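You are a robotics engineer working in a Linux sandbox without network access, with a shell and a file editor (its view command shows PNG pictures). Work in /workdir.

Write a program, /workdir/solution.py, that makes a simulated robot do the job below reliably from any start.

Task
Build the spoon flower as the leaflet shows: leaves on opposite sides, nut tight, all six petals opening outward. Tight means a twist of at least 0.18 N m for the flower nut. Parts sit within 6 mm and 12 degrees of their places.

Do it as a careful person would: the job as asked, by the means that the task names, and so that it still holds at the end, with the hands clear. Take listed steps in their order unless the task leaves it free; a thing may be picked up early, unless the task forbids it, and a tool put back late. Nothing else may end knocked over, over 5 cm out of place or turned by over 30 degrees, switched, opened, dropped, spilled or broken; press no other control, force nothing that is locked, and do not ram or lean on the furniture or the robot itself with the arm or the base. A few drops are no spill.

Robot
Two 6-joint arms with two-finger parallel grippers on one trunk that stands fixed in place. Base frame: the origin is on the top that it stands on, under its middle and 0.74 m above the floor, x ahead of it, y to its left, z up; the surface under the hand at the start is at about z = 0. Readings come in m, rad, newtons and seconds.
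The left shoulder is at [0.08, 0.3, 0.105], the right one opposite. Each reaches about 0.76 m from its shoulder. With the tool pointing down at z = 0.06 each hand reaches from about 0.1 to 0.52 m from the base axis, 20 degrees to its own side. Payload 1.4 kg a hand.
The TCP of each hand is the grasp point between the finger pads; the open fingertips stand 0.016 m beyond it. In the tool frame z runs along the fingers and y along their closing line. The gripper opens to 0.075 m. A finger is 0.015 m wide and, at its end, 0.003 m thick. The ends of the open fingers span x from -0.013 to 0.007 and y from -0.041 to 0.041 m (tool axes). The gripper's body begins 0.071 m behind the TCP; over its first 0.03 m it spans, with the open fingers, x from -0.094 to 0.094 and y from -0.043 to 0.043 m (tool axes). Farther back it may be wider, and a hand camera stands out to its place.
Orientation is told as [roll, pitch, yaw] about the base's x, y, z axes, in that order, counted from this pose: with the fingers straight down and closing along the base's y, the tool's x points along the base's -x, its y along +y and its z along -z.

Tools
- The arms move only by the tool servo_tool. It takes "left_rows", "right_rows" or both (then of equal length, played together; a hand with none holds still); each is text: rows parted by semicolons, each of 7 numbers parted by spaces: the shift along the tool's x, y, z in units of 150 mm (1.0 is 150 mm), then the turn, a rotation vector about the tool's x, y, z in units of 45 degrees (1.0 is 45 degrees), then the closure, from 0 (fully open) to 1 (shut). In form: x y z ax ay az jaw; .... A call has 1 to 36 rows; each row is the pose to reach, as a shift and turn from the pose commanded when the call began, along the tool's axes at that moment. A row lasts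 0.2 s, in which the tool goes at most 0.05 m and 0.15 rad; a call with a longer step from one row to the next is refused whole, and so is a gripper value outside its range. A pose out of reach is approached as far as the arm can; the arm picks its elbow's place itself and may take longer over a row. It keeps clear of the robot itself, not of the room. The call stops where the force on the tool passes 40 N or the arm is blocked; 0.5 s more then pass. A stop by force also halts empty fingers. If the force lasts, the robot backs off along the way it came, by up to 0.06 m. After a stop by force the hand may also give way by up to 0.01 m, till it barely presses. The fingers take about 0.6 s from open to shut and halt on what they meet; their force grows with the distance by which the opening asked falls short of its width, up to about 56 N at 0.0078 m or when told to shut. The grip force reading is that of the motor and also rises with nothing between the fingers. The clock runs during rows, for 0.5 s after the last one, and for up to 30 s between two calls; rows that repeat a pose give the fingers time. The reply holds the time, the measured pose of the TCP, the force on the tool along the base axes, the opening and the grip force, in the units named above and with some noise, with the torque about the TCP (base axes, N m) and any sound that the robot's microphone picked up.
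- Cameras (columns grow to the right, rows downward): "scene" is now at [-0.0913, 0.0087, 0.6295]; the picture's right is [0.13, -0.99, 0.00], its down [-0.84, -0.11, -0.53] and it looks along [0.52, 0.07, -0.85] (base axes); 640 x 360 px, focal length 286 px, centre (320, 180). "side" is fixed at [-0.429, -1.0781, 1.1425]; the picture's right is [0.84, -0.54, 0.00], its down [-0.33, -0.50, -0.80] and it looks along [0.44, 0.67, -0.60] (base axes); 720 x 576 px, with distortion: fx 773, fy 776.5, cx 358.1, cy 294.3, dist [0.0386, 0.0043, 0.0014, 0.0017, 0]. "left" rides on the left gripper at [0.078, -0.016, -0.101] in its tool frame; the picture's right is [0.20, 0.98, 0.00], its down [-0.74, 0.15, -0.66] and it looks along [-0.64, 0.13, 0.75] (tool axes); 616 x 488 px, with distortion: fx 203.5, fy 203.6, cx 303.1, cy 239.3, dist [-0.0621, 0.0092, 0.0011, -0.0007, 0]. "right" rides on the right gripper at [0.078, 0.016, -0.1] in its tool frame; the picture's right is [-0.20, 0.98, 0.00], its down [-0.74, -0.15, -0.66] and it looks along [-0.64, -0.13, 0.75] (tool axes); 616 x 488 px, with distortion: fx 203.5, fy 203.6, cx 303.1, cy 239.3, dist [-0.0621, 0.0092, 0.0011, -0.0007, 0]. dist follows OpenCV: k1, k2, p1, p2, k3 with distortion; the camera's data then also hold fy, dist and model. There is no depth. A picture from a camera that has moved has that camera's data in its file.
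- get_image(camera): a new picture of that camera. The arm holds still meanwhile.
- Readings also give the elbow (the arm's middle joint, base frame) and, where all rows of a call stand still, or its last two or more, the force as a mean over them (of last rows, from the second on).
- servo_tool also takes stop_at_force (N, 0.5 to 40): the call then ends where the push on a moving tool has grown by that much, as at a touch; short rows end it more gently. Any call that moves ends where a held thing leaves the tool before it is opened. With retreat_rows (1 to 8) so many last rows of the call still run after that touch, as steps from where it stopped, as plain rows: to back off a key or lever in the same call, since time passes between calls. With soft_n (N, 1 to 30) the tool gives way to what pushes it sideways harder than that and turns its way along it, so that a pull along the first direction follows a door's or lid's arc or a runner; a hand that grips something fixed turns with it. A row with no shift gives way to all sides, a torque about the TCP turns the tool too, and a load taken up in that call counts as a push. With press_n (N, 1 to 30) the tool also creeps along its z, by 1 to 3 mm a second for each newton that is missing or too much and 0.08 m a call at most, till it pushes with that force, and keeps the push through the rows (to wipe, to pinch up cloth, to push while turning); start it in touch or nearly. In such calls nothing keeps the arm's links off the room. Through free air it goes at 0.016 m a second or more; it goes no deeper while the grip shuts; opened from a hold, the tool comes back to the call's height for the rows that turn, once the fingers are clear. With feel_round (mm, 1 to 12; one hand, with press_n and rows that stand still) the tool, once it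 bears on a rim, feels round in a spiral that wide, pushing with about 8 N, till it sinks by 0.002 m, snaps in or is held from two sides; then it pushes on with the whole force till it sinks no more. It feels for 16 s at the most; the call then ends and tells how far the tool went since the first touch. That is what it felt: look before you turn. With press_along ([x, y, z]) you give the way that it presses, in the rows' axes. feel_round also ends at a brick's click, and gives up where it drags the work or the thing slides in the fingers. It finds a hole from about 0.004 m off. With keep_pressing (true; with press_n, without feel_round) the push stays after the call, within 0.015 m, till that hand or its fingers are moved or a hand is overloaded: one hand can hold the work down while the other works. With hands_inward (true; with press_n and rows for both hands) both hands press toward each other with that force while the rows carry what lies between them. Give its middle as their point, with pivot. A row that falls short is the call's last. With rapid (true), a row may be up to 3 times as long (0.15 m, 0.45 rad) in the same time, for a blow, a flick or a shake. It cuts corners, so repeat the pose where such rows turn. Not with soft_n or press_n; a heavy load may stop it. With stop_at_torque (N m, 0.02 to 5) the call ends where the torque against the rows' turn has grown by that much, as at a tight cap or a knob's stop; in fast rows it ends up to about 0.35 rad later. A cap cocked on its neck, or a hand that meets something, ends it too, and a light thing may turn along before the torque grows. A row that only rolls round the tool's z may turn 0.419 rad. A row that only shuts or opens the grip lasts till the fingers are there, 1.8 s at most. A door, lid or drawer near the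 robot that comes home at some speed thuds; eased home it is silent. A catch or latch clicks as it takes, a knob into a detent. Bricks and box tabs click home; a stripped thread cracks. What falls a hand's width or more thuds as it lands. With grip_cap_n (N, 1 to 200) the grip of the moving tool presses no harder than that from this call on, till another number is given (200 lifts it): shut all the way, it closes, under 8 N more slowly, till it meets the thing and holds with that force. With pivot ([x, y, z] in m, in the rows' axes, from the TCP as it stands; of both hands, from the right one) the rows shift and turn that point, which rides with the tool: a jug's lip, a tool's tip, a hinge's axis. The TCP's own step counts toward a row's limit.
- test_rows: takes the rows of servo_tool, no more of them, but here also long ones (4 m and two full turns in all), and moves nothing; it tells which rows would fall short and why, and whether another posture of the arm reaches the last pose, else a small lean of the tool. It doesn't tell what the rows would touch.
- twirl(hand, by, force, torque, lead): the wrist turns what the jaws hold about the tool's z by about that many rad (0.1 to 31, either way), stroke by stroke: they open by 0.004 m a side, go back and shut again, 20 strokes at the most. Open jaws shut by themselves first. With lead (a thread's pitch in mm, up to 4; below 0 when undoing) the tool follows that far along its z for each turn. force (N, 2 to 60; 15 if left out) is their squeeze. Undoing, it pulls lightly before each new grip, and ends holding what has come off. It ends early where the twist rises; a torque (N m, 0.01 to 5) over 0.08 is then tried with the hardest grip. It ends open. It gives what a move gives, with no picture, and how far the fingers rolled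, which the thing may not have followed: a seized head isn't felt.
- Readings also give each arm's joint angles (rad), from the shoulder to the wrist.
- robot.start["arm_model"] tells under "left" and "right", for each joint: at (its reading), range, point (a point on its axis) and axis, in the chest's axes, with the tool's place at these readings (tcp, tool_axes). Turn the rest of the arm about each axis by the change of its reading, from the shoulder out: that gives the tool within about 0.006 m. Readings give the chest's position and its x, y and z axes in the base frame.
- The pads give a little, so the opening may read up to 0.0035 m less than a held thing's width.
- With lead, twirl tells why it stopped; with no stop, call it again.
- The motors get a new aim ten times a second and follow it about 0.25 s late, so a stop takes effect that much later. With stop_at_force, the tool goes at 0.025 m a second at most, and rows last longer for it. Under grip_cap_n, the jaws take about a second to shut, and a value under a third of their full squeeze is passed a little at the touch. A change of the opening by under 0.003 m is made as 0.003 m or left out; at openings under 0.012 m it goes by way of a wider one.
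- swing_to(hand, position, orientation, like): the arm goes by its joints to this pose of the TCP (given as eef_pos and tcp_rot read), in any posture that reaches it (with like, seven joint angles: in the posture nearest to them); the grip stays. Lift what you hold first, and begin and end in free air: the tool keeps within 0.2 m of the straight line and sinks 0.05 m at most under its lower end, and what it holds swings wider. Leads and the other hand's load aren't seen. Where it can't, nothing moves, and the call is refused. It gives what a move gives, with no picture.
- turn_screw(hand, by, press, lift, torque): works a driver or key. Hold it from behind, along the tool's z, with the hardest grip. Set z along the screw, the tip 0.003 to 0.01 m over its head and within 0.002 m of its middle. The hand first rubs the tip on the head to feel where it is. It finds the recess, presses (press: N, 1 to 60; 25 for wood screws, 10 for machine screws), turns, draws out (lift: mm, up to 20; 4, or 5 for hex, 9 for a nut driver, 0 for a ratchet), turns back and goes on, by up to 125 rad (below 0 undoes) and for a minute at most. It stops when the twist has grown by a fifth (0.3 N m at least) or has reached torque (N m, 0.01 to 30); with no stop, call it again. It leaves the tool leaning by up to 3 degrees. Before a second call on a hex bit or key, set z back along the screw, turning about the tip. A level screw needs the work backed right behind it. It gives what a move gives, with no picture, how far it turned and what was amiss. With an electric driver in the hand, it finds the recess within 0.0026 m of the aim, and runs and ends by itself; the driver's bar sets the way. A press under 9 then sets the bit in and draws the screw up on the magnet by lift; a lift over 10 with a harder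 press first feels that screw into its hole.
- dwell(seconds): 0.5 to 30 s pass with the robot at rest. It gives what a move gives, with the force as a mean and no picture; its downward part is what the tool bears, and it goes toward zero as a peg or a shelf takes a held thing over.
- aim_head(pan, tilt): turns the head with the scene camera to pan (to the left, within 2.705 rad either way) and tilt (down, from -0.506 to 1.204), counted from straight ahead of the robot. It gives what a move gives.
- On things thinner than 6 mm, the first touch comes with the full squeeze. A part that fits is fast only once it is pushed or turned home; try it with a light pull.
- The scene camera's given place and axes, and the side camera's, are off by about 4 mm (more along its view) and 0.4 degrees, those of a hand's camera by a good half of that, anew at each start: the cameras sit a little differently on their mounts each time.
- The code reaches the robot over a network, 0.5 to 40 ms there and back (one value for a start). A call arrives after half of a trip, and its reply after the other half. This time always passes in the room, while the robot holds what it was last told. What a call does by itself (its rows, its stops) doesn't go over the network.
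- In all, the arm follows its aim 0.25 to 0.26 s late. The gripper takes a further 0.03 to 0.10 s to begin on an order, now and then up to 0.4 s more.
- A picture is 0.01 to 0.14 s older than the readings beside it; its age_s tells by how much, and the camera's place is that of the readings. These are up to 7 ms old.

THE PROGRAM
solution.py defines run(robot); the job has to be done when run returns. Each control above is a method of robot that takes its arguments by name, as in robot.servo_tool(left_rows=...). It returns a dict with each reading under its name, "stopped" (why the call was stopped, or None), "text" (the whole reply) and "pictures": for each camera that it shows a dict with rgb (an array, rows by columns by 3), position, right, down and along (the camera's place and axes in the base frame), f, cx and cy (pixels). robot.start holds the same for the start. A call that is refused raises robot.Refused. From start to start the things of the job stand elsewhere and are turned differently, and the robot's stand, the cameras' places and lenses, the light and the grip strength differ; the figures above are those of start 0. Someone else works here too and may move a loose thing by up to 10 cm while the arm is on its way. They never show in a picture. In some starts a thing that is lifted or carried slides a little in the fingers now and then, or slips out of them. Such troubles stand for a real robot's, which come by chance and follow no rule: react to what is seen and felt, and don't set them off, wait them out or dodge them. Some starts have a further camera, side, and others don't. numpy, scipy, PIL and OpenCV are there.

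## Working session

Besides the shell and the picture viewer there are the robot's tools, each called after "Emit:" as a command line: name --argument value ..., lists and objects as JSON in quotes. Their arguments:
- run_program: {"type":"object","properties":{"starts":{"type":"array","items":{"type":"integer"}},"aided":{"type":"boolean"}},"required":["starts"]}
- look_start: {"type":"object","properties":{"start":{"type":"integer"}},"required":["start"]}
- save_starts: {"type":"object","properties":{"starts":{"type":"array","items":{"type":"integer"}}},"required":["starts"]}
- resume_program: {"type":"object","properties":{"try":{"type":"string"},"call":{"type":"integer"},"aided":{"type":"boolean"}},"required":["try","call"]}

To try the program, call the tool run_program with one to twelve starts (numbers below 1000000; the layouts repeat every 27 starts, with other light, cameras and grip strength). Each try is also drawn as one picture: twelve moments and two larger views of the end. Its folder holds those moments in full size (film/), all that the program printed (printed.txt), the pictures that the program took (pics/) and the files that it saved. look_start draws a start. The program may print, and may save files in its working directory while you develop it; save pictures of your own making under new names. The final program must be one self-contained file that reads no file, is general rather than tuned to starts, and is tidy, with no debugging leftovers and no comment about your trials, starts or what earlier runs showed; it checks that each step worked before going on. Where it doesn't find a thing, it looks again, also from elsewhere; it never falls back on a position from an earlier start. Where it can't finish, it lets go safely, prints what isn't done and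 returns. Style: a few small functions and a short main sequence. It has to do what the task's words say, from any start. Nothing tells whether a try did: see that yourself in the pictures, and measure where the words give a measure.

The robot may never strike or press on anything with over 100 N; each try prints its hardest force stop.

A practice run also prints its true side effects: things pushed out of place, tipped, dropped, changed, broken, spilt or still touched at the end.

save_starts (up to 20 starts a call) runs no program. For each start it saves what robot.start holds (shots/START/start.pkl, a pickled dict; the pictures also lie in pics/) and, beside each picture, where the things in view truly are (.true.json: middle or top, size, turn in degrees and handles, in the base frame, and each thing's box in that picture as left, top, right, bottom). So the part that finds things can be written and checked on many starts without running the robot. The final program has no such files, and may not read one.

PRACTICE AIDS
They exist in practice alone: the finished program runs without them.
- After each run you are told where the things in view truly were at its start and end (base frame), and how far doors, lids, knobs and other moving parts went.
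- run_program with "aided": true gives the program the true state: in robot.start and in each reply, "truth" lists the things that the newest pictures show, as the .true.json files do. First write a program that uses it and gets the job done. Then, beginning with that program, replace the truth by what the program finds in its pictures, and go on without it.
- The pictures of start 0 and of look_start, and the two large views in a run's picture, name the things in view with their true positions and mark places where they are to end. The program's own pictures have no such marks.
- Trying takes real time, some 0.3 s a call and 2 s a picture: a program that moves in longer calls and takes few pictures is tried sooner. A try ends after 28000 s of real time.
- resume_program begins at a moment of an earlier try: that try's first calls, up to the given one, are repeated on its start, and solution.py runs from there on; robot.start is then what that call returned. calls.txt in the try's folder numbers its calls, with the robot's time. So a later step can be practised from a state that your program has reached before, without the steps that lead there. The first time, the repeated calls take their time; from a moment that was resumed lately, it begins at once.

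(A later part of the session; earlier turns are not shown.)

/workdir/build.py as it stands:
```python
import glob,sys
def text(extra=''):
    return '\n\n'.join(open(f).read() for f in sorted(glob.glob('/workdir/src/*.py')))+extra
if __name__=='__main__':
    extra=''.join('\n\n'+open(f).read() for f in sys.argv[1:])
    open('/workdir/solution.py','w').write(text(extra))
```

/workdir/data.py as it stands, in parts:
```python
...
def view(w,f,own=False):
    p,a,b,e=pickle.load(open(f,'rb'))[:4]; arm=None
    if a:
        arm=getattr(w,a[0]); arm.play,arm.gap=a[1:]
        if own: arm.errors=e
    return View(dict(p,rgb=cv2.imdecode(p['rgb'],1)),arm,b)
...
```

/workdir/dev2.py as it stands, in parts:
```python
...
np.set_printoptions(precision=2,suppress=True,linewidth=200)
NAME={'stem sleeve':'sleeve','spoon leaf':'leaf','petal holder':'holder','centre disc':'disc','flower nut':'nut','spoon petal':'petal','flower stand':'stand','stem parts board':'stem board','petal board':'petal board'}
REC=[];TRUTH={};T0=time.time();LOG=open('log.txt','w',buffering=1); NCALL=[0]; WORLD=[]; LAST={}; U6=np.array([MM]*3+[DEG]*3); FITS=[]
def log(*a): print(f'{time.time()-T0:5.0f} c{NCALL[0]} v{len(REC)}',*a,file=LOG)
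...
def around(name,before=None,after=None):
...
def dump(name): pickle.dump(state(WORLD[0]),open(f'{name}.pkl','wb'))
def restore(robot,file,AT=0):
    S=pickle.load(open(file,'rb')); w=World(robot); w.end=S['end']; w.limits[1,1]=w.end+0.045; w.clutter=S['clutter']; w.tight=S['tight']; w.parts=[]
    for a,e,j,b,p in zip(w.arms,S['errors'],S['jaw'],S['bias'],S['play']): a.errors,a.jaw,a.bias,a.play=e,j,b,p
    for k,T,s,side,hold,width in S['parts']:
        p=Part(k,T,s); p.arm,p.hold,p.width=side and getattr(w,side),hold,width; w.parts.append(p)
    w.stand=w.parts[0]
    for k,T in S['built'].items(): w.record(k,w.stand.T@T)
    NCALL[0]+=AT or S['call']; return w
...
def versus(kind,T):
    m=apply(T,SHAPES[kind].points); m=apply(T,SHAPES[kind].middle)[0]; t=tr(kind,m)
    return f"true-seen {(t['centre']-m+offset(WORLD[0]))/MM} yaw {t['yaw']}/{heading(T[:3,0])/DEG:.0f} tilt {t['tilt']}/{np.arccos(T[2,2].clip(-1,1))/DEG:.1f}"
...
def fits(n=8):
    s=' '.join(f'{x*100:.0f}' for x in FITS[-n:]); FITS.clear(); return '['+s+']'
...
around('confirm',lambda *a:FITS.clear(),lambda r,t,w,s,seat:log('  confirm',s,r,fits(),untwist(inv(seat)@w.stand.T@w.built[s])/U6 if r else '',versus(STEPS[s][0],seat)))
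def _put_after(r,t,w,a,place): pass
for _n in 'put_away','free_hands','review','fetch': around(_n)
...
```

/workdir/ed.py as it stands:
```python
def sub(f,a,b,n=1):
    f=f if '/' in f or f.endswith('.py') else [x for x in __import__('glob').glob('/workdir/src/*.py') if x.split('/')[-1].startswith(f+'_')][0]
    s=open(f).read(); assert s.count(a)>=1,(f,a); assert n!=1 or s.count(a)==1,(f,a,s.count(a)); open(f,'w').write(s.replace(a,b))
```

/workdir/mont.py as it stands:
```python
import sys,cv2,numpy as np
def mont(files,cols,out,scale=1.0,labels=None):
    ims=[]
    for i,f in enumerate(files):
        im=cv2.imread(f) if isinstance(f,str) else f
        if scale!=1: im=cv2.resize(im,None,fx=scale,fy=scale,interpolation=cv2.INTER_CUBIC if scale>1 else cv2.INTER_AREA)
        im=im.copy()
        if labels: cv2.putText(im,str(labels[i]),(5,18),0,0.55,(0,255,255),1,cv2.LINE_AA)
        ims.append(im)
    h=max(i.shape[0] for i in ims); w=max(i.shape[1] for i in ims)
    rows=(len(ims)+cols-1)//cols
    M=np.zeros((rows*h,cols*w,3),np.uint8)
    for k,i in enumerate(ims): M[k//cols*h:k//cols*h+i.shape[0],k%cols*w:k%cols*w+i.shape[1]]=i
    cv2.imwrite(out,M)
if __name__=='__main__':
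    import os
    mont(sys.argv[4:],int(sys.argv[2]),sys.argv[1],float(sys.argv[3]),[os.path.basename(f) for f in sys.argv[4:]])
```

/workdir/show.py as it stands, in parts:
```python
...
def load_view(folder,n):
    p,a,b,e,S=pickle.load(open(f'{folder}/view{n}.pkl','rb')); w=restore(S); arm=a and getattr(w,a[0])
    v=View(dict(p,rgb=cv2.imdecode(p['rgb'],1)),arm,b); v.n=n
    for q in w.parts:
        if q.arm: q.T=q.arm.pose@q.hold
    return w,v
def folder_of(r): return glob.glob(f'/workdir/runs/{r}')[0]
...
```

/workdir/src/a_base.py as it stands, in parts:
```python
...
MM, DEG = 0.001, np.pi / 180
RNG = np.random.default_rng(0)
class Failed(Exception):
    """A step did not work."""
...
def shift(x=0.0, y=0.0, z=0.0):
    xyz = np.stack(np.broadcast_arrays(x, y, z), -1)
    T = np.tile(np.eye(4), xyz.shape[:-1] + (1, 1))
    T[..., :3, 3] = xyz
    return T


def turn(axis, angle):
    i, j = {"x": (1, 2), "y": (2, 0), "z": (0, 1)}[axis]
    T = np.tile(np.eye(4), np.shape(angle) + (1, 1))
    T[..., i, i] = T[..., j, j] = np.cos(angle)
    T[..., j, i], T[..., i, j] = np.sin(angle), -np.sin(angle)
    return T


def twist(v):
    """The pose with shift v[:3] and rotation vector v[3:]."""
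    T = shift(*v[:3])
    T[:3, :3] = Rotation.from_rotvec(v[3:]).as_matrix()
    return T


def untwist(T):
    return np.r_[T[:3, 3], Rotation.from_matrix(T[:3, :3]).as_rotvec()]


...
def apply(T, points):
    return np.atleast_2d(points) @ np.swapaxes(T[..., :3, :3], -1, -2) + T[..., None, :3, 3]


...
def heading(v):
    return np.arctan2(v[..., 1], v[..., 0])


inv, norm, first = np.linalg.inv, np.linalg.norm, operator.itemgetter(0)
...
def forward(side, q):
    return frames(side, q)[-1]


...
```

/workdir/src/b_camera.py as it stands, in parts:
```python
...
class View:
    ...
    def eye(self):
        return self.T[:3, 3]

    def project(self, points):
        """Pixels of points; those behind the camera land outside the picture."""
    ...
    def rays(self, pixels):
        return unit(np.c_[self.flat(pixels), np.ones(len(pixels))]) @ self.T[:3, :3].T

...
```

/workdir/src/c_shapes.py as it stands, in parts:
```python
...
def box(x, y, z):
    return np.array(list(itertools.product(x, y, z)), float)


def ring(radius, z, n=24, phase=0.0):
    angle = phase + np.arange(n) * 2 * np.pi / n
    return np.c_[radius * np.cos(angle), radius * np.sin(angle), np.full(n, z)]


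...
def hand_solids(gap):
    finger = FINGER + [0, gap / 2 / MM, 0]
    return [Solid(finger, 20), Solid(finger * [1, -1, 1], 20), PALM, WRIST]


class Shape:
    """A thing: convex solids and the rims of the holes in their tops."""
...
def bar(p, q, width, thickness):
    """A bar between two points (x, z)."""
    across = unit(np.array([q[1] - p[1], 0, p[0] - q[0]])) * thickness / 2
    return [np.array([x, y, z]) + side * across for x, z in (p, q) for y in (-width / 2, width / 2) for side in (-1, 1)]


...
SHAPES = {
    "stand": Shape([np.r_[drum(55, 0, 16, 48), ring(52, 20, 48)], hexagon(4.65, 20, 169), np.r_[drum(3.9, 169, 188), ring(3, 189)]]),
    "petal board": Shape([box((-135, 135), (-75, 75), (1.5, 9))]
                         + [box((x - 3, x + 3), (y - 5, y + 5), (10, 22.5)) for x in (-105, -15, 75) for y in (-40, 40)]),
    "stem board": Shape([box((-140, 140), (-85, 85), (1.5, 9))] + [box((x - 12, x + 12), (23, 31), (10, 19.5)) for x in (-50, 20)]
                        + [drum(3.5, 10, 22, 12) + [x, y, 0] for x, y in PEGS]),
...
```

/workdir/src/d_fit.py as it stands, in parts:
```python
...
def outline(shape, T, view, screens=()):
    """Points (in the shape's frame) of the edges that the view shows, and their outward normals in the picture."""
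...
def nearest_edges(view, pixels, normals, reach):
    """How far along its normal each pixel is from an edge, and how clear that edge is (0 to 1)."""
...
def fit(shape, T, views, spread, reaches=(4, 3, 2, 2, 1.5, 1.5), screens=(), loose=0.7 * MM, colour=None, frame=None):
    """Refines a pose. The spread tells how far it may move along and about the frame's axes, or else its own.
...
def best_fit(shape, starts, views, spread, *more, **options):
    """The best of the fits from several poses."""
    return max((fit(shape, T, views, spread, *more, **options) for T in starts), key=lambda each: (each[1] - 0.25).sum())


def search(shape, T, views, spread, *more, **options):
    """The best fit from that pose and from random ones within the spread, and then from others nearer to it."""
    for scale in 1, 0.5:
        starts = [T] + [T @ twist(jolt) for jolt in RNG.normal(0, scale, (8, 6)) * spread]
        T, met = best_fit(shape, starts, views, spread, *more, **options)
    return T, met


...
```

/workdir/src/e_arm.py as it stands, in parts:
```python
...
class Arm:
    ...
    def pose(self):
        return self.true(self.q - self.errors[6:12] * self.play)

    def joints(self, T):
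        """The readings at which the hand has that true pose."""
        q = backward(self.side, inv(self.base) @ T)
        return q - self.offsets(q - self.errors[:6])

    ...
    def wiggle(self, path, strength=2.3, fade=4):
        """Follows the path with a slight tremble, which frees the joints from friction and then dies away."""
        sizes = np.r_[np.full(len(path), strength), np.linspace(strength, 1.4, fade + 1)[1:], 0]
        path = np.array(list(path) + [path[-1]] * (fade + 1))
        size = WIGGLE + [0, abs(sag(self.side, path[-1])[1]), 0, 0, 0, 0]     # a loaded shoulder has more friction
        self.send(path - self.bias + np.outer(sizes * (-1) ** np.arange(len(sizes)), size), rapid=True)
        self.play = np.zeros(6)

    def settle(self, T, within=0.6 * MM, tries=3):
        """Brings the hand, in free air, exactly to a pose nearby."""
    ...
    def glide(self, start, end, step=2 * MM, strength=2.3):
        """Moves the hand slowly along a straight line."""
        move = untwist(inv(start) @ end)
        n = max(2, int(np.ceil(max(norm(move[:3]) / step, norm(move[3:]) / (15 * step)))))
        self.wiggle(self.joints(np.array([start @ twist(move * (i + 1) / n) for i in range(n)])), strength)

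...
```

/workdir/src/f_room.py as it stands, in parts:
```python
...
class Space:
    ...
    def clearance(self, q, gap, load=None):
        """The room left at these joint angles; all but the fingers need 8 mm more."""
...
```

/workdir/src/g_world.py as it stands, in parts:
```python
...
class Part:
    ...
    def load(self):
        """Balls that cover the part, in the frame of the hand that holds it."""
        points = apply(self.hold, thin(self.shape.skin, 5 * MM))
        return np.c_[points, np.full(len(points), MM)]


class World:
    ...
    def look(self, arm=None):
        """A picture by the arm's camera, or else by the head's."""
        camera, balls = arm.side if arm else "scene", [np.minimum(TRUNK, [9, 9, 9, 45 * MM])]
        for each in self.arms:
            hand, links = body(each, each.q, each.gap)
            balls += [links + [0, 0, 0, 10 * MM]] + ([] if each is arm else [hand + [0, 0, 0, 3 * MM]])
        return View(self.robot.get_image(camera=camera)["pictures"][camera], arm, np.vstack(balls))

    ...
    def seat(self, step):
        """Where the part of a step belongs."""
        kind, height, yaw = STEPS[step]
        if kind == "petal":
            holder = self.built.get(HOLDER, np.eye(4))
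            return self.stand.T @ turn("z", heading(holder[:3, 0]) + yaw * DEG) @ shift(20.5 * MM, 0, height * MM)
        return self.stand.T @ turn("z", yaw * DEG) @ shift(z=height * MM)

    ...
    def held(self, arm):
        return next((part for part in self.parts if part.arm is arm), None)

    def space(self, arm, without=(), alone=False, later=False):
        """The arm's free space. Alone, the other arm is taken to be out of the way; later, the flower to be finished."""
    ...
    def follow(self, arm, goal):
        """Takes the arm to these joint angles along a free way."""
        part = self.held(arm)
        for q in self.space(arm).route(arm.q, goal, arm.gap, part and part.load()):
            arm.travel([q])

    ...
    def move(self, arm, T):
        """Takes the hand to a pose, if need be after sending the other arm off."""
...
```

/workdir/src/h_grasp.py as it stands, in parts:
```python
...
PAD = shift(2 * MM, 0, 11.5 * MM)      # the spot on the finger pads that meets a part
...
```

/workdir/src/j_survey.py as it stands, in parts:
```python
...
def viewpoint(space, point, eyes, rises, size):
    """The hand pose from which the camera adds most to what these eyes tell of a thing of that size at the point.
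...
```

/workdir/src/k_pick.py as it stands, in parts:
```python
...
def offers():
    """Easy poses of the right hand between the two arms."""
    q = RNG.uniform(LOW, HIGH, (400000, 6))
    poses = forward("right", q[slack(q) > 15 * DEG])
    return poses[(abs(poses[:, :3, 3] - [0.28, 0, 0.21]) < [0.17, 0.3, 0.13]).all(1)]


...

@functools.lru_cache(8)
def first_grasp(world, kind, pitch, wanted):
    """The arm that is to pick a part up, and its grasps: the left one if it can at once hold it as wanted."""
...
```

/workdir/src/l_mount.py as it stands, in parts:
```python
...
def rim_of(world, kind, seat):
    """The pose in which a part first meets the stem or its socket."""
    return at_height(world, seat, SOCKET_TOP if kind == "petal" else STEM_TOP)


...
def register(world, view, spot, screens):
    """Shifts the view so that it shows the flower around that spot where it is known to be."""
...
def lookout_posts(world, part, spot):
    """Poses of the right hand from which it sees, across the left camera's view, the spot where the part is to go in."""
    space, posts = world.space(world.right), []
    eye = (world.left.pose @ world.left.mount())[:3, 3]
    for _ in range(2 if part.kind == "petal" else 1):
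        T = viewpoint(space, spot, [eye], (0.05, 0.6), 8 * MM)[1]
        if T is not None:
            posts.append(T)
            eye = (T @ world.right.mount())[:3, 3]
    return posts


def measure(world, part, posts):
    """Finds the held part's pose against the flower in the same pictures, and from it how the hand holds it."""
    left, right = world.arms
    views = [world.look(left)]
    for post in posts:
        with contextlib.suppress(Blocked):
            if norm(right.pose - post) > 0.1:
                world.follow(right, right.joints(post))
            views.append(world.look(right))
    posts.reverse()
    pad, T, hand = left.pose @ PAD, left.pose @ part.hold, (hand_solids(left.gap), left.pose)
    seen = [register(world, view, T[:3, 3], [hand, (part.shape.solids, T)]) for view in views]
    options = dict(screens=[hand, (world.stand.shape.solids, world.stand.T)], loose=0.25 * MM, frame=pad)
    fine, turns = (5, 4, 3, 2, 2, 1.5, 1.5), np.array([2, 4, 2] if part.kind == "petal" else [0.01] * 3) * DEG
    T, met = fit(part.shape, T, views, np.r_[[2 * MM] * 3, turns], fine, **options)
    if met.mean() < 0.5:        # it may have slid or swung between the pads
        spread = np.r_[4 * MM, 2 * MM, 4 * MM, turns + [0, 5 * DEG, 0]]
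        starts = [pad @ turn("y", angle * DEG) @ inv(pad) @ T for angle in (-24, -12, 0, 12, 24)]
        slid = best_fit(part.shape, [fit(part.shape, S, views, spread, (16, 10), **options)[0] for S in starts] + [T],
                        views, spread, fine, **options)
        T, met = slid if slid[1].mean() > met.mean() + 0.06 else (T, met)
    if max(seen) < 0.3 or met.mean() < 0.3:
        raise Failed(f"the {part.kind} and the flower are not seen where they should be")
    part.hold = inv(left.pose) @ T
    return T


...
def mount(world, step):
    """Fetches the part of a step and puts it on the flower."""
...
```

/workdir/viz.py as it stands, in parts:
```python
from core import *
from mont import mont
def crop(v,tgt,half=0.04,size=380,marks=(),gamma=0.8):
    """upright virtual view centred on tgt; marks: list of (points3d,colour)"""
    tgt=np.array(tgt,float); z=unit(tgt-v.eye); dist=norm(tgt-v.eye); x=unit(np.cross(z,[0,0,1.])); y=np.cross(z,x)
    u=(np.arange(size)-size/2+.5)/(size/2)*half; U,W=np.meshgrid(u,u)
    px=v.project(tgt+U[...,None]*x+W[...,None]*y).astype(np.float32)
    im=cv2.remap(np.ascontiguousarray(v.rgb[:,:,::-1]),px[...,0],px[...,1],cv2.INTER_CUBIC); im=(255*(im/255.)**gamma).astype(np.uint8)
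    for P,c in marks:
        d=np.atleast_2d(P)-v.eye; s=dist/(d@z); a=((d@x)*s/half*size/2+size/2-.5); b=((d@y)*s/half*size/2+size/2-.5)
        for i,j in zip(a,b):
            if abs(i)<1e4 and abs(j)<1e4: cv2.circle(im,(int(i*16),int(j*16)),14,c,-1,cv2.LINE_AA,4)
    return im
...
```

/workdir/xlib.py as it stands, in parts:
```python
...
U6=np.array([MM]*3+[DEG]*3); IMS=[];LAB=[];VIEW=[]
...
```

View /workdir/v/a.png

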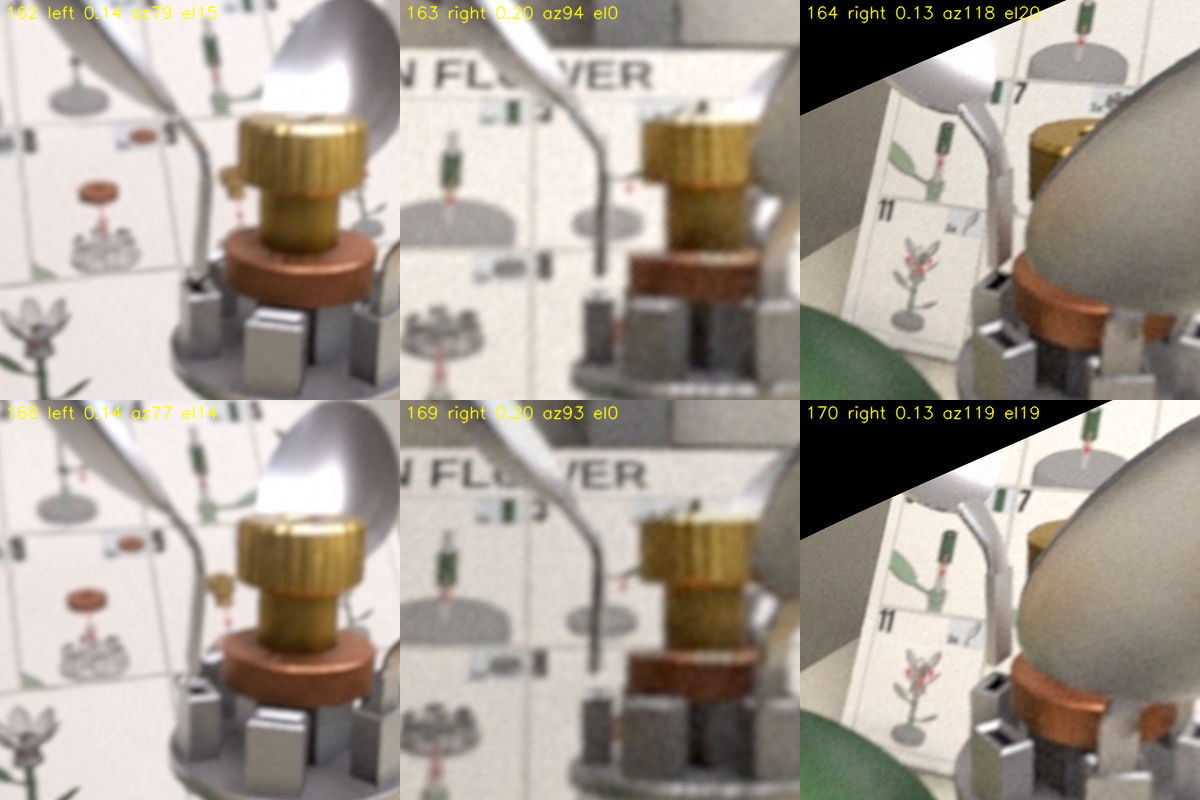

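```bash
cd /workdir; export OMP_NUM_THREADS=1; cat > t8.py <<'E'
from show import *
f=folder_of('044_start25'); U=np.repeat([MM,DEG],3); I=[];L=[]; step=int(sys.argv[1])
for n in map(int,sys.argv[2:]):
    V=[load_view(f,n+k)[1] for k in range(3)]; w=load_view(f,n+3)[0]; w0=load_view(f,n)[0]; part=w0.held(w0.left); left=w0.left
    pad,T,hand=left.pose@PAD,left.pose@w.held(w.left).hold,(hand_solids(left.gap),left.pose); rim=rim_of(w0,'petal',w0.seat(step))
    seen=[register(w0,v,T[:3,3],[hand,(part.shape.solids,T)]) for v in V]
    o=dict(screens=[hand,(w0.stand.shape.solids,w0.stand.T)],loose=0.25*MM,frame=pad); R=[]
    for k in range(60):
        c=shift(*apply(T,[0.015,0,0.04])[0]); S=c@twist(RNG.normal(size=6)*[1,1,1,5,5,5]*U*(k>0))@inv(c)@T
        F,met=fit(part.shape,S,V,np.array([2,2,2,4,4,4])*U,(5,5,4,3,2,2,1.5,1.5),**o); R.append((met.mean(),k,F))
    R.sort(key=lambda r:-r[0]); t=min((t for t in w.truth if t['name']=='spoon petal'),key=lambda t:norm(t['centre']-part.middle))
    print(n,np.round(seen,2),'truth',t['yaw'],t['tilt'],'seat yaw',round(heading(rim[:3,0])/DEG))
    for s,k,F in R[:12:3]+[r for r in R if r[1]==0]: print('  ',k,round(s,2),untwist(inv(rim)@F)/U)
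    F=R[0][2]
    for v in V: I.append(crop(v,apply(F,[0.01,0,0.03])[0],0.055,400,[(apply(F,outline(part.shape,F,v,o['screens'])[0]),(0,0,255)),(apply(w0.stand.T,outline(w0.stand.shape,w0.stand.T,v,[hand])[0]),(0,255,0))])); L.append(v.n)
mont(I,3,'v/a.png',1,L)
E
python3 t8.py 10 159 210
```

```text
159 [0.41 0.38 0.47] truth 79.0 6 seat yaw 84
   0 0.59 [ 0.71 -1.93  5.19 -0.69  0.16  2.06]
   53 0.56 [ 0.78 -3.4   5.73 -4.12  0.49  4.62]
   18 0.54 [0.83 1.27 5.3  0.31 0.1  1.31]
   25 0.51 [-0.48 -1.1   4.83 -1.58  0.73 -4.08]
   0 0.59 [ 0.71 -1.93  5.19 -0.69  0.16  2.06]
210 [0.37 0.45 0.4 ] truth 78.0 6 seat yaw 84
   21 0.55 [-1.22 -6.16  1.51 -5.96 -0.3   1.72]
   33 0.53 [-1.63 -5.91  1.1  -3.29  0.5   2.56]
   15 0.51 [-1.22 -4.98  1.54 -4.64 -0.64 -2.53]
   4 0.5 [-2.64 -4.78  0.68 -3.48  1.08  2.53]
   0 0.53 [-1.26 -4.22  1.06 -2.74 -0.03  1.17]
```

View /workdir/v/a.png

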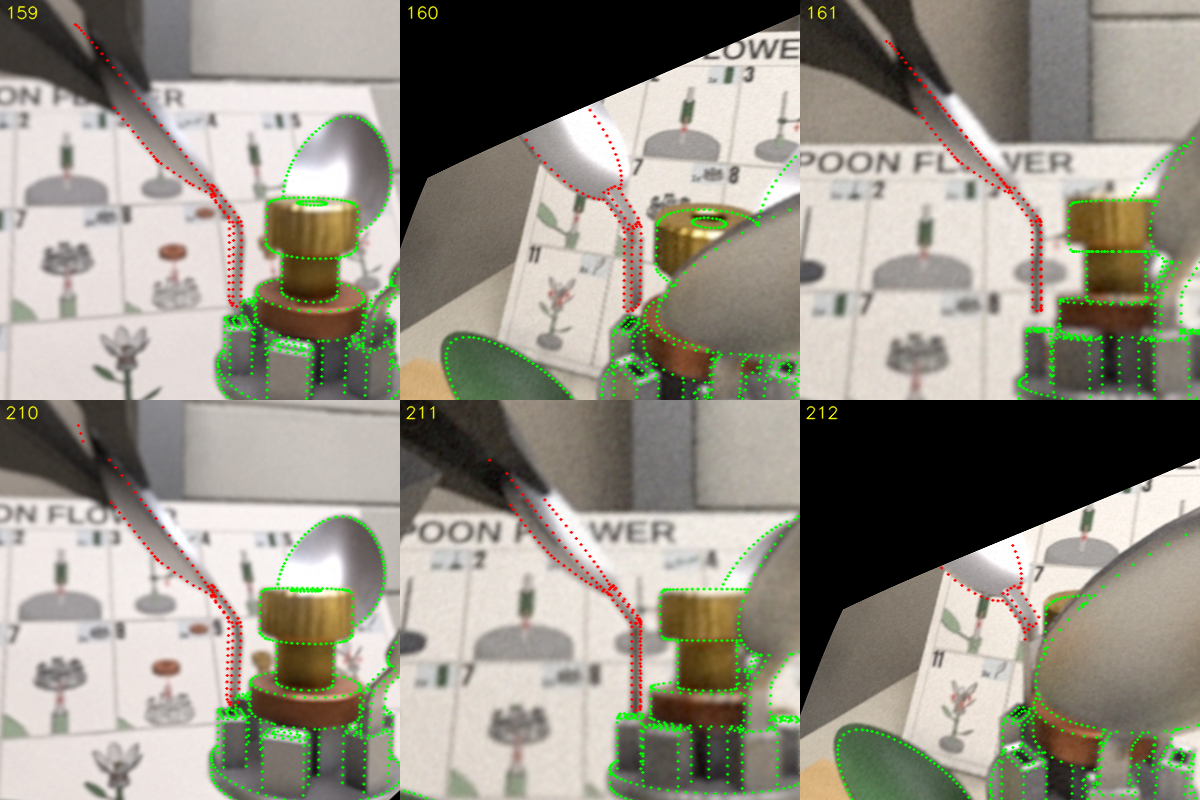

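```bash
cd /workdir; python3 - <<'E'
from ed import *
sub('k','''@functools.lru_cache(8)
def first_grasp''','''def inspect(world, part):
    """Shows the part in the left hand to the right camera from several sides, to learn how it lies between the pads."""
    left, right = world.arms
    mirror = np.diag([1, -1, 1, 1])
    poses = RNG.choice(mirror @ offers() @ mirror, 400)
    middles = apply(poses @ part.hold, part.shape.middle)[:, 0]
    room = world.space(left, alone=True).clearance(left.joints(poses), left.gap, part.load())
    pose = poses[(5 * np.minimum(room, 0.03) - norm(middles - [0.25, -0.1, 0.08], axis=1)).argmax()]
    world.move(left, pose)
    left.settle(pose, 1)
    views, T = [world.look(left)], left.pose @ part.hold
    for _ in range(3):
        post = viewpoint(world.space(right), apply(T, part.shape.middle)[0], [view.eye for view in views], (0.2, 1), 0.04)[1]
        with contextlib.suppress(Blocked):
            if post is not None:
                world.follow(right, right.joints(post))
                views.append(world.look(right))
    T, met = search(part.shape, T, views, [2 * MM] * 3 + [6 * DEG] * 3, (8, 5, 5, 4, 3, 2, 2, 1.5, 1.5),
                    [(hand_solids(left.gap), left.pose)], frame=left.pose @ PAD)
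    if met.mean() < 0.35:
        raise Failed(f"the {part.kind} is not seen in the left hand")
    part.hold = inv(left.pose) @ T


@functools.lru_cache(8)
def first_grasp''')
sub('d','''def search(shape, T, views, spread, *more, **options):
    """The best fit from that pose and from random ones within the spread, and then from others nearer to it."""
    for scale in 1, 0.5:
        starts = [T] + [T @ twist(jolt) for jolt in RNG.normal(0, scale, (8, 6)) * spread]
        T, met = best_fit(shape, starts, views, spread, *more, **options)
    return T, met
''','''def search(shape, T, views, spread, *more, frame=None, **options):
    """The best fit from that pose and from random ones within the spread, and then from others ever nearer to it."""
    frame = T if frame is None else frame
    for scale in 1, 0.6, 0.3:
        starts = [T] + [frame @ twist(jolt) @ inv(frame) @ T for jolt in RNG.normal(0, scale, (8, 6)) * spread]
        T, met = best_fit(shape, starts, views, spread, *more, frame=frame, **options)
    return T, met
''')
sub('l','np.array([2, 4, 2] if part.kind == "petal" else [0.01] * 3) * DEG','np.array([0.01, 1.5 if part.kind == "petal" else 0.01, 0.01]) * DEG')
sub('l','T = viewpoint(space, spot, [eye], (0.05, 0.6), 8 * MM)[1]','T = viewpoint(space, spot, eyes, (0, 0.85), 8 * MM if part.kind == "petal" else 0.03)[1]')
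sub('l','''    eye = (world.left.pose @ world.left.mount())[:3, 3]
''','''    eyes = [(world.left.pose @ world.left.mount())[:3, 3]]
''')
sub('l','''            eye = (T @ world.right.mount())[:3, 3]
''','''            eyes.append((T @ world.right.mount())[:3, 3])
''')
sub('dev2.py',"def _put_after","""around('inspect',lambda w,p:(FITS.clear(),LAST.update(hold=p.hold)),lambda r,t,w,p:log('  inspect',fits(9),'hold',(untwist(inv(PAD)@p.hold@inv(LAST['hold'])@PAD)/U6).round(1),versus(p.kind,w.left.pose@p.hold),round(t)))
def _put_after""")
E
cat > x1.py <<'E'
def run(robot):
    world=restore(robot,'/workdir/runs/044_start25/enter8.pkl',924); arm=world.left; part=world.held(arm); seat=world.seat(8); LAST['seat']=seat; rim=rim_of(world,'petal',seat)
    try:
        for k in range(3): inspect(world,part)
        world.move(arm,shift(z=12*MM)@rim@inv(part.hold)); arm.settle(shift(z=10*MM)@rim@inv(part.hold)); posts=lookout_posts(world,part,rim[:3,3]+[0,0,5*MM])
        log('posts',[((P@world.right.mount())[:3,3]-rim[:3,3])@rim[:3,:3]/MM for P in posts])
        measure(world,part,posts); arm.settle(shift(z=5*MM)@rim@inv(part.hold),0.4*MM,4); measure(world,part,posts); dump('ready')
    except Failed as e: print('Trouble',e); dump('end')
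    print(round(time.time()-T0),len(REC))
E
python3 build.py dev2.py x1.py; sed -n 920,928p runs/044_start25/calls.txt
```

```text
920 2381.2 s servo_tool
921 2383.3 s servo_tool
922 2384.4 s servo_tool
923 2387.2 s servo_tool
924 2388.6 s servo_tool
925 2391.8 s servo_tool
926 2394.7 s servo_tool
927 2397.7 s servo_tool
928 2400.6 s servo_tool
```

Emit:
resume_program --try "044_start25" --call 923 --aided true

```text
start 25: the program ran to its end; ended at 2534 s after 65 calls; force stops 0; side effects: sf petal5 is still touched; picture: runs/045_start25/film.png
truly, at the start (base frame, m): stem sleeve middle [0.086, 0.112, 0.018], turned 22.0 degrees; stem sleeve middle [0.141, 0.072, 0.018], turned -142.0 degrees; stem sleeve middle [0.304, -0.023, 0.028], turned 31.0 degrees; spoon leaf middle [0.197, 0.145, 0.012], turned 96.0 degrees; spoon leaf middle [0.434, -0.151, 0.022], turned 9.0 degrees; petal holder middle [0.315, -0.252, 0.009], turned -32.0 degrees; centre disc middle [0.519, -0.215, 0.004], turned -156.0 degrees; spoon petal middle [0.496, 0.159, 0.003], turned -26.0 degrees; spoon petal middle [0.246, 0.361, 0.007], turned 100.0 degrees; spoon petal middle [0.519, 0.287, 0.004], turned 118.0 degrees; spoon petal middle [0.389, 0.23, 0.011], turned 91.0 degrees; spoon petal middle [0.431, 0.383, 0.003], turned 166.0 degrees; spoon petal middle [0.452, 0.284, 0.013], turned -15.0 degrees; flower nut middle [0.462, 0.095, 0.013], turned -166.0 degrees; spool nut middle [0.38, -0.4, 0.098], turned -90.0 degrees; petal board middle [0.37, 0.28, 0.012], turned -90.0 degrees
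truly, at the end (base frame, m): stem sleeve middle [0.36, 0.095, 0.038], turned 9.0 degrees; stem sleeve middle [0.36, 0.096, 0.086], turned -58.0 degrees; stem sleeve middle [0.36, 0.094, 0.134], turned 69.0 degrees; spoon leaf middle [0.361, 0.133, 0.127], turned 88.0 degrees; spoon leaf middle [0.36, 0.057, 0.079], turned -90.0 degrees; petal holder middle [0.36, 0.095, 0.161], turned 24.0 degrees; centre disc middle [0.36, 0.095, 0.174], turned 96.0 degrees; spoon petal middle [0.496, 0.159, 0.003], turned -26.0 degrees; spoon petal middle [0.246, 0.361, 0.007], turned 100.0 degrees; spoon petal middle [0.519, 0.287, 0.004], turned 118.0 degrees; spoon petal middle [0.389, 0.23, 0.011], turned 91.0 degrees; spoon petal middle [0.431, 0.383, 0.003], turned 166.0 degrees; spoon petal middle [0.324, 0.077, 0.212], turned -156.0 degrees; flower nut middle [0.36, 0.095, 0.191], turned 80.0 degrees; flower stand middle [0.36, 0.095, 0.095], turned -90.0 degrees; stem parts board middle [0.363, -0.072, 0.011], turned -92.0 degrees
937 18
```

```bash
cd /workdir; cat runs/045_start25/log.txt | cut -c1-240
```

```text
  879 c939 v4   inspect [56 57 55 51 57 54 56 56 57] hold [ 1.4  0.6  1.5 -3.   1.1  1.8] true-seen [-0.41  2.01 -3.16] yaw 131.0/131 tilt 53/53.3 16
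  900 c955 v8   inspect [53 42 52 51 53 53 53 51 51] hold [-1.3 -1.4 -1.9  1.1 -0.2  1.4] true-seen [ 1.79  0.35 -2.5 ] yaw -65.0/-68 tilt 54/53.6 22
  916 c967 v12   inspect [62 60 61 57 58 64 62 58 62] hold [ 1.3  1.5  1.2 -2.1 -0.1 -2.2] true-seen [ 0.57  1.03 -3.22] yaw 131.0/132 tilt 53/52.8 15
  922 c972 v12 posts [array([101.29,  37.06,  16.94]), array([ 16.66, 100.79,  16.61])]
  928 c980 v15    measure [3 7 27 31 41 28 22 39] off [ 0.51  0.34  9.47 -0.05 -0.01 -0.11] hold [-0.3 -0.4  0.6 -0.   0.   0. ] true-seen [ 0.52 -0.65 -1.73] yaw -156.0/-156 tilt 1/0.0
  937 c989 v18    measure [19 13 29 29 42 33 25 40] off [-0.2   0.13  4.64  0.24 -0.05 -0.05] hold [ 0.1  0.1  0.4 -0.  -0.3  0. ] true-seen [ 1.01 -1.29 -0.91] yaw -156.0/-156 tilt 1/0.2
```

```bash
cd /workdir; export OMP_NUM_THREADS=1
cat > t8.py <<'E'
from show import *
f=folder_of('045_start25'); U=np.repeat([MM,DEG],3); I=[];L=[]; S=restore(f+'/ready.pkl'); hold=S.held(S.left).hold
for ns in (8,9,10,11),(15,16,17):
    V=[load_view(f,n)[1] for n in ns]; w=load_view(f,ns[0])[0]; part=w.held(w.left); left=w.left
    pad,T,hand=left.pose@PAD,left.pose@hold,(hand_solids(left.gap),left.pose); sc=[hand,(w.stand.shape.solids,w.stand.T)]
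    if len(ns)==3: print([register(w,v,T[:3,3],[hand,(part.shape.solids,T)]) for v in V])
    for v in V:
        F,met=fit(part.shape,T,[v],np.array([1,1,1,.01,.01,.01])*U,(5,5,4,3,2,2,1.5,1.5),sc); print(v.n,met.mean().round(2),len(met),(F-T)[:3,3]/MM)
        P,N=outline(part.shape,F,v,sc); P=apply(F,P); px=v.project(P); miss,clear=nearest_edges(v,px,N,3); E=v.eye+v.rays(px+N*miss[:,None])*norm(P-v.eye,axis=1)[:,None]
        I.append(crop(v,apply(F,[0.015,0,0.033])[0],0.052,400,[(P,(0,0,255)),(E[clear>.5],(255,255,0))])); L.append(f'{v.n} {norm(v.eye-T[:3,3]):.2f}')
mont(I[:3]+I[4:],3,'v/a.png',1,L[:3]+L[4:])
E
python3 t8.py
```

```text
8 0.56 113 [ 0.2  -0.18  0.45]
9 0.69 119 [-0.08  0.74  0.38]
10 0.72 124 [-0.11  0.47  0.5 ]
11 0.52 141 [-0.53  0.39  0.23]
[np.float64(0.4555519437630014), np.float64(0.36062454436021607), np.float64(0.4067165067021559)]
15 0.48 114 [0.08 0.02 0.22]
16 0.37 110 [ 0.02  0.07 -0.19]
17 0.48 108 [ 0.64 -0.39  0.01]
```

View /workdir/v/a.png

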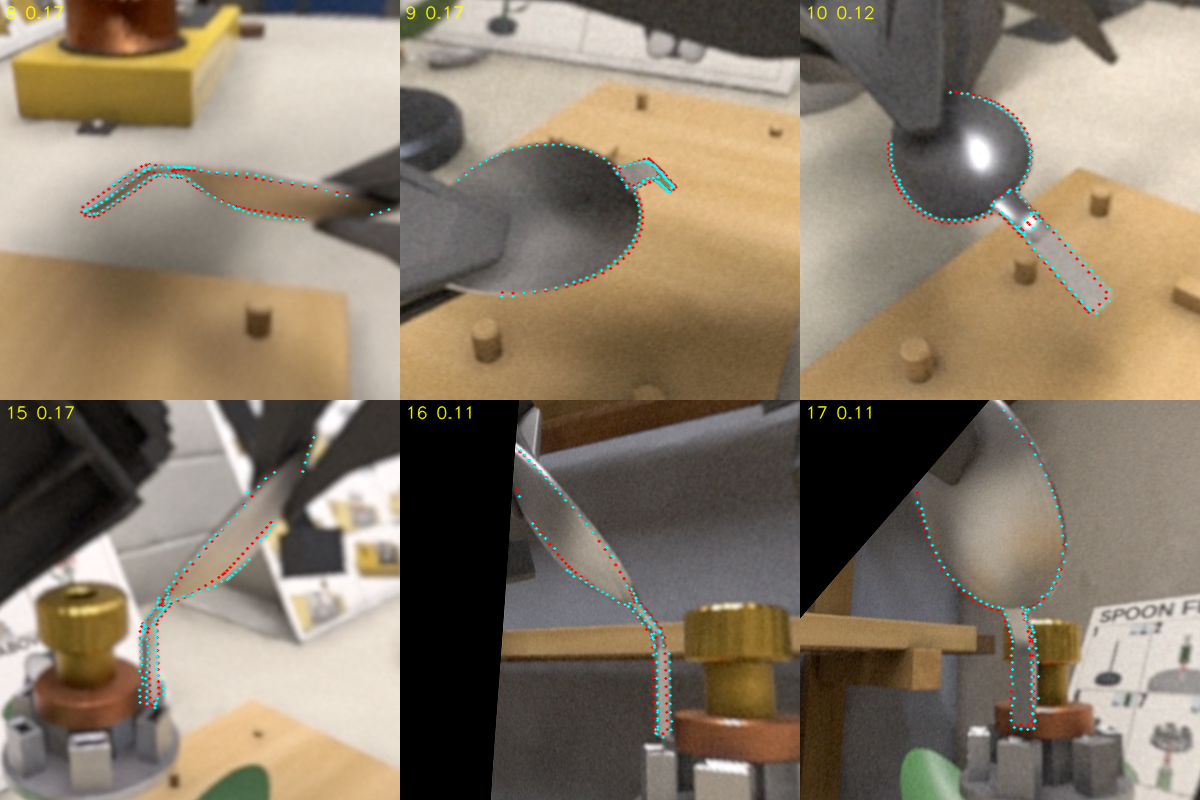

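```bash
cd /workdir; export OMP_NUM_THREADS=1; cat > t9.py <<'E'
"""refit the petal's shape"""
from show import *
U=np.repeat([MM,DEG],3); f=folder_of('045_start25'); S=restore(f+'/ready.pkl'); hold=S.held(S.left).hold; sets=[]
def add(f,ns,hold,reg):
    V=[load_view(f,n)[1] for n in ns]; w=load_view(f,ns[0])[0]; left=w.left
    if hold is None: w2=load_view(f,ns[-1]+1)[0]; hold=w2.held(w2.left).hold
    T=left.pose@hold; sets.append([V,T,[(hand_solids(left.gap),left.pose),(w.stand.shape.solids,w.stand.T)]])
for ns in (0,1,2,3),(4,5,6,7),(8,9,10,11),(12,13,14),(15,16,17): add(f,ns,hold,0)
f=folder_of('044_start25')
for n in 109,112,121,127: add(f,(n,n+1,n+2),None,0)
def make(p):
    t,w,h,nx,nz,nw,nt,bx,bz,ang,L,W,egg,D,e,rim=p
    x,y,_=ring(1,0,36).T; R=np.c_[x*L/2,y*W/2*(1-egg*x),0*x]
    B=np.vstack([R]+[R*k-[0,0,rim+(D-rim)*(1-k**e)] for k in(1,0.85,0.6,0.25)]); B=apply(shift(bx,0,bz)@turn('y',-ang*DEG),B)
    return Shape([box((-t/2,t/2),(-w/2,w/2),(0,h)),bar((0,h),(nx,nz),nw,nt),B])
p=np.array([2.2,6,24,7.2,33.2,6,2,23.9,53.3,51.2,57,37,0.15,7.5,2,0.4]); step=np.array([.2,.2,.6,.4,.4,.3,.2,.4,.4,.7,.5,.4,.03,.4,.3,.3])
def score(p,keep=False):
    sh=make(p); tot=[]
    for s in sets:
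        T,met=fit(sh,s[1],s[0],np.array([2,2,2,3,3,3])*U,(4,3,2,2,1.5,1.5) if keep else (2,1.5,1.5),s[2],loose=0.8*MM); tot.append(met.mean())
        if keep: s[1]=T
    return np.mean(tot)
print(np.mean([fit(SHAPES['petal'],s[1],s[0],np.array([2,2,2,3,3,3])*U,(5,4,3,2,2,1.5,1.5),s[2],loose=0.8*MM)[1].mean() for s in sets]))
for it in range(7):
    score(p,True); best=score(p); print(it,round(best,4),p.round(2).tolist(),flush=True)
    for i in range(len(p)):
        a,b=[score(np.maximum(p+d*step*np.eye(len(p))[i],0.05)) for d in(-1,1)]; c=a+b-2*best
        d=np.clip((a-b)/(2*c),-1,1) if c<0 else np.sign(b-a); q=np.maximum(p+d*step*np.eye(len(p))[i],0.05); s=score(q)
        if s>best: p,best=q,s
E
nohup python3 t9.py > /tmp/t9.out 2>&1 &
cat > x1.py <<'E'
def run(robot):
    world=restore(robot,'/workdir/runs/045_start25/ready.pkl',986); arm=world.left; part=world.held(arm); seat=world.seat(8); LAST['seat']=seat; rim=rim_of(world,'petal',seat)
    posts=[forward('right',world.right.q)]; posts=[world.right.pose]
    def look():
        left=arm; views=[world.look(left),world.look(world.right)]; pad,T,hand=left.pose@PAD,left.pose@part.hold,(hand_solids(left.gap),left.pose)
        for v in views: register(world,v,T[:3,3],[hand,(part.shape.solids,T)])
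        T,met=fit(part.shape,T,views,np.array([2,2,2,.5,2,.5])*U6,(5,5,4,3,2,2,1.5,1.5),[hand,(world.stand.shape.solids,world.stand.T)],loose=0.25*MM,frame=pad)
        part.hold=inv(left.pose)@T; return untwist(inv(rim)@T)/U6,met.mean()
    H0=part.hold
    def scan(top):
        t=np.linspace(0,1,41)[1:]; r=np.minimum(t/0.7,(1-t)/0.3)
        way=np.r_[np.c_[np.zeros((6,2)),-np.linspace(1.25,7.5,6)],np.c_[2.5*r*np.cos(t*10*np.pi),3.5*r*np.sin(t*10*np.pi),np.full(40,-7.5)],[[0,0,-9],[0,0,-10]]]*MM
        arm.wiggle(arm.joints(top@shift(*way.T)@inv(part.hold)))
    trials=[('P',x,y) for x,y in [(0,0),(.7,0),(-.7,0),(0,1),(0,-1),(1.4,0),(-1.4,0),(0,2),(0,-2),(0,0),(.7,.7),(-.7,-.7),(.7,-.7),(-.7,.7),(0,0)]]+[('S',x,y) for x,y in [(0,0),(1.4,0),(-1.4,0),(0,2),(0,-2),(1.4,2),(-1.4,-2),(0,3),(0,-3),(2.2,0),(-2.2,0),(1.4,-2),(-1.4,2)]]
    try:
        for s,x,y in trials:
            top=rim@shift(x*MM,y*MM,5*MM); arm.settle(top@inv(part.hold),0.4*MM,4); a,m=look()
            if s=='P': arm.glide(top@inv(part.hold),shift(z=-10*MM)@top@inv(part.hold),1.2*MM)
            else: scan(top)
            lag=(arm.pose@part.hold-top)[2,3]/MM+10; b,n=look()
            log(s,x,y,'hover',a[:3].round(1),'down',b.round(1),'lag',round(lag,1),'IN' if b[2]<-2.3 else '--',round(m,2),round(n,2),'hold',(untwist(inv(PAD)@part.hold@inv(H0)@PAD)/U6).round(1),versus('petal',arm.pose@part.hold).split(']')[1])
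            arm.glide(arm.pose,shift(z=7*MM-b[2]*MM)@arm.pose,3*MM)
    except Failed as e: print('Trouble',e); dump('end')
    print(round(time.time()-T0),len(REC))
E
python3 build.py dev2.py x1.py; tail -6 runs/045_start25/calls.txt
```

```text
983 2529.4 s servo_tool
984 2529.4 s get_image
985 2529.5 s get_image
986 2532.5 s servo_tool
987 2533.8 s servo_tool
988 2533.9 s get_image
```

Emit:
resume_program --try "045_start25" --call 987 --aided true

```text
start 25: the program ran to its end; ended at 3113 s after 284 calls; force stops 0; side effects: sf petal5 is still touched; picture: runs/046_start25/film.png
truly, at the start (base frame, m): stem sleeve middle [0.086, 0.112, 0.018], turned 22.0 degrees; stem sleeve middle [0.141, 0.072, 0.018], turned -142.0 degrees; stem sleeve middle [0.304, -0.023, 0.028], turned 31.0 degrees; spoon leaf middle [0.197, 0.145, 0.012], turned 96.0 degrees; spoon leaf middle [0.434, -0.151, 0.022], turned 9.0 degrees; petal holder middle [0.315, -0.252, 0.009], turned -32.0 degrees; centre disc middle [0.519, -0.215, 0.004], turned -156.0 degrees; spoon petal middle [0.496, 0.159, 0.003], turned -26.0 degrees; spoon petal middle [0.246, 0.361, 0.007], turned 100.0 degrees; spoon petal middle [0.519, 0.287, 0.004], turned 118.0 degrees; spoon petal middle [0.389, 0.23, 0.011], turned 91.0 degrees; spoon petal middle [0.431, 0.383, 0.003], turned 166.0 degrees; spoon petal middle [0.452, 0.284, 0.013], turned -15.0 degrees; flower nut middle [0.462, 0.095, 0.013], turned -166.0 degrees; spool nut middle [0.38, -0.4, 0.098], turned -90.0 degrees; petal board middle [0.37, 0.28, 0.012], turned -90.0 degrees
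truly, at the end (base frame, m): stem sleeve middle [0.36, 0.095, 0.038], turned 9.0 degrees; stem sleeve middle [0.36, 0.096, 0.086], turned -58.0 degrees; stem sleeve middle [0.36, 0.094, 0.134], turned 70.0 degrees; spoon leaf middle [0.361, 0.133, 0.127], turned 89.0 degrees; spoon leaf middle [0.36, 0.057, 0.079], turned -90.0 degrees; petal holder middle [0.36, 0.095, 0.161], turned 26.0 degrees; centre disc middle [0.36, 0.095, 0.174], turned 97.0 degrees; spoon petal middle [0.496, 0.159, 0.003], turned -26.0 degrees; spoon petal middle [0.246, 0.361, 0.007], turned 100.0 degrees; spoon petal middle [0.519, 0.287, 0.004], turned 118.0 degrees; spoon petal middle [0.389, 0.23, 0.011], turned 91.0 degrees; spoon petal middle [0.431, 0.383, 0.003], turned 166.0 degrees; spoon petal middle [0.326, 0.079, 0.213], turned -147.0 degrees; flower nut middle [0.36, 0.095, 0.191], turned 80.0 degrees; flower stand middle [0.36, 0.095, 0.095], turned -90.0 degrees; stem parts board middle [0.363, -0.072, 0.011], turned -92.0 degrees
442 112
```

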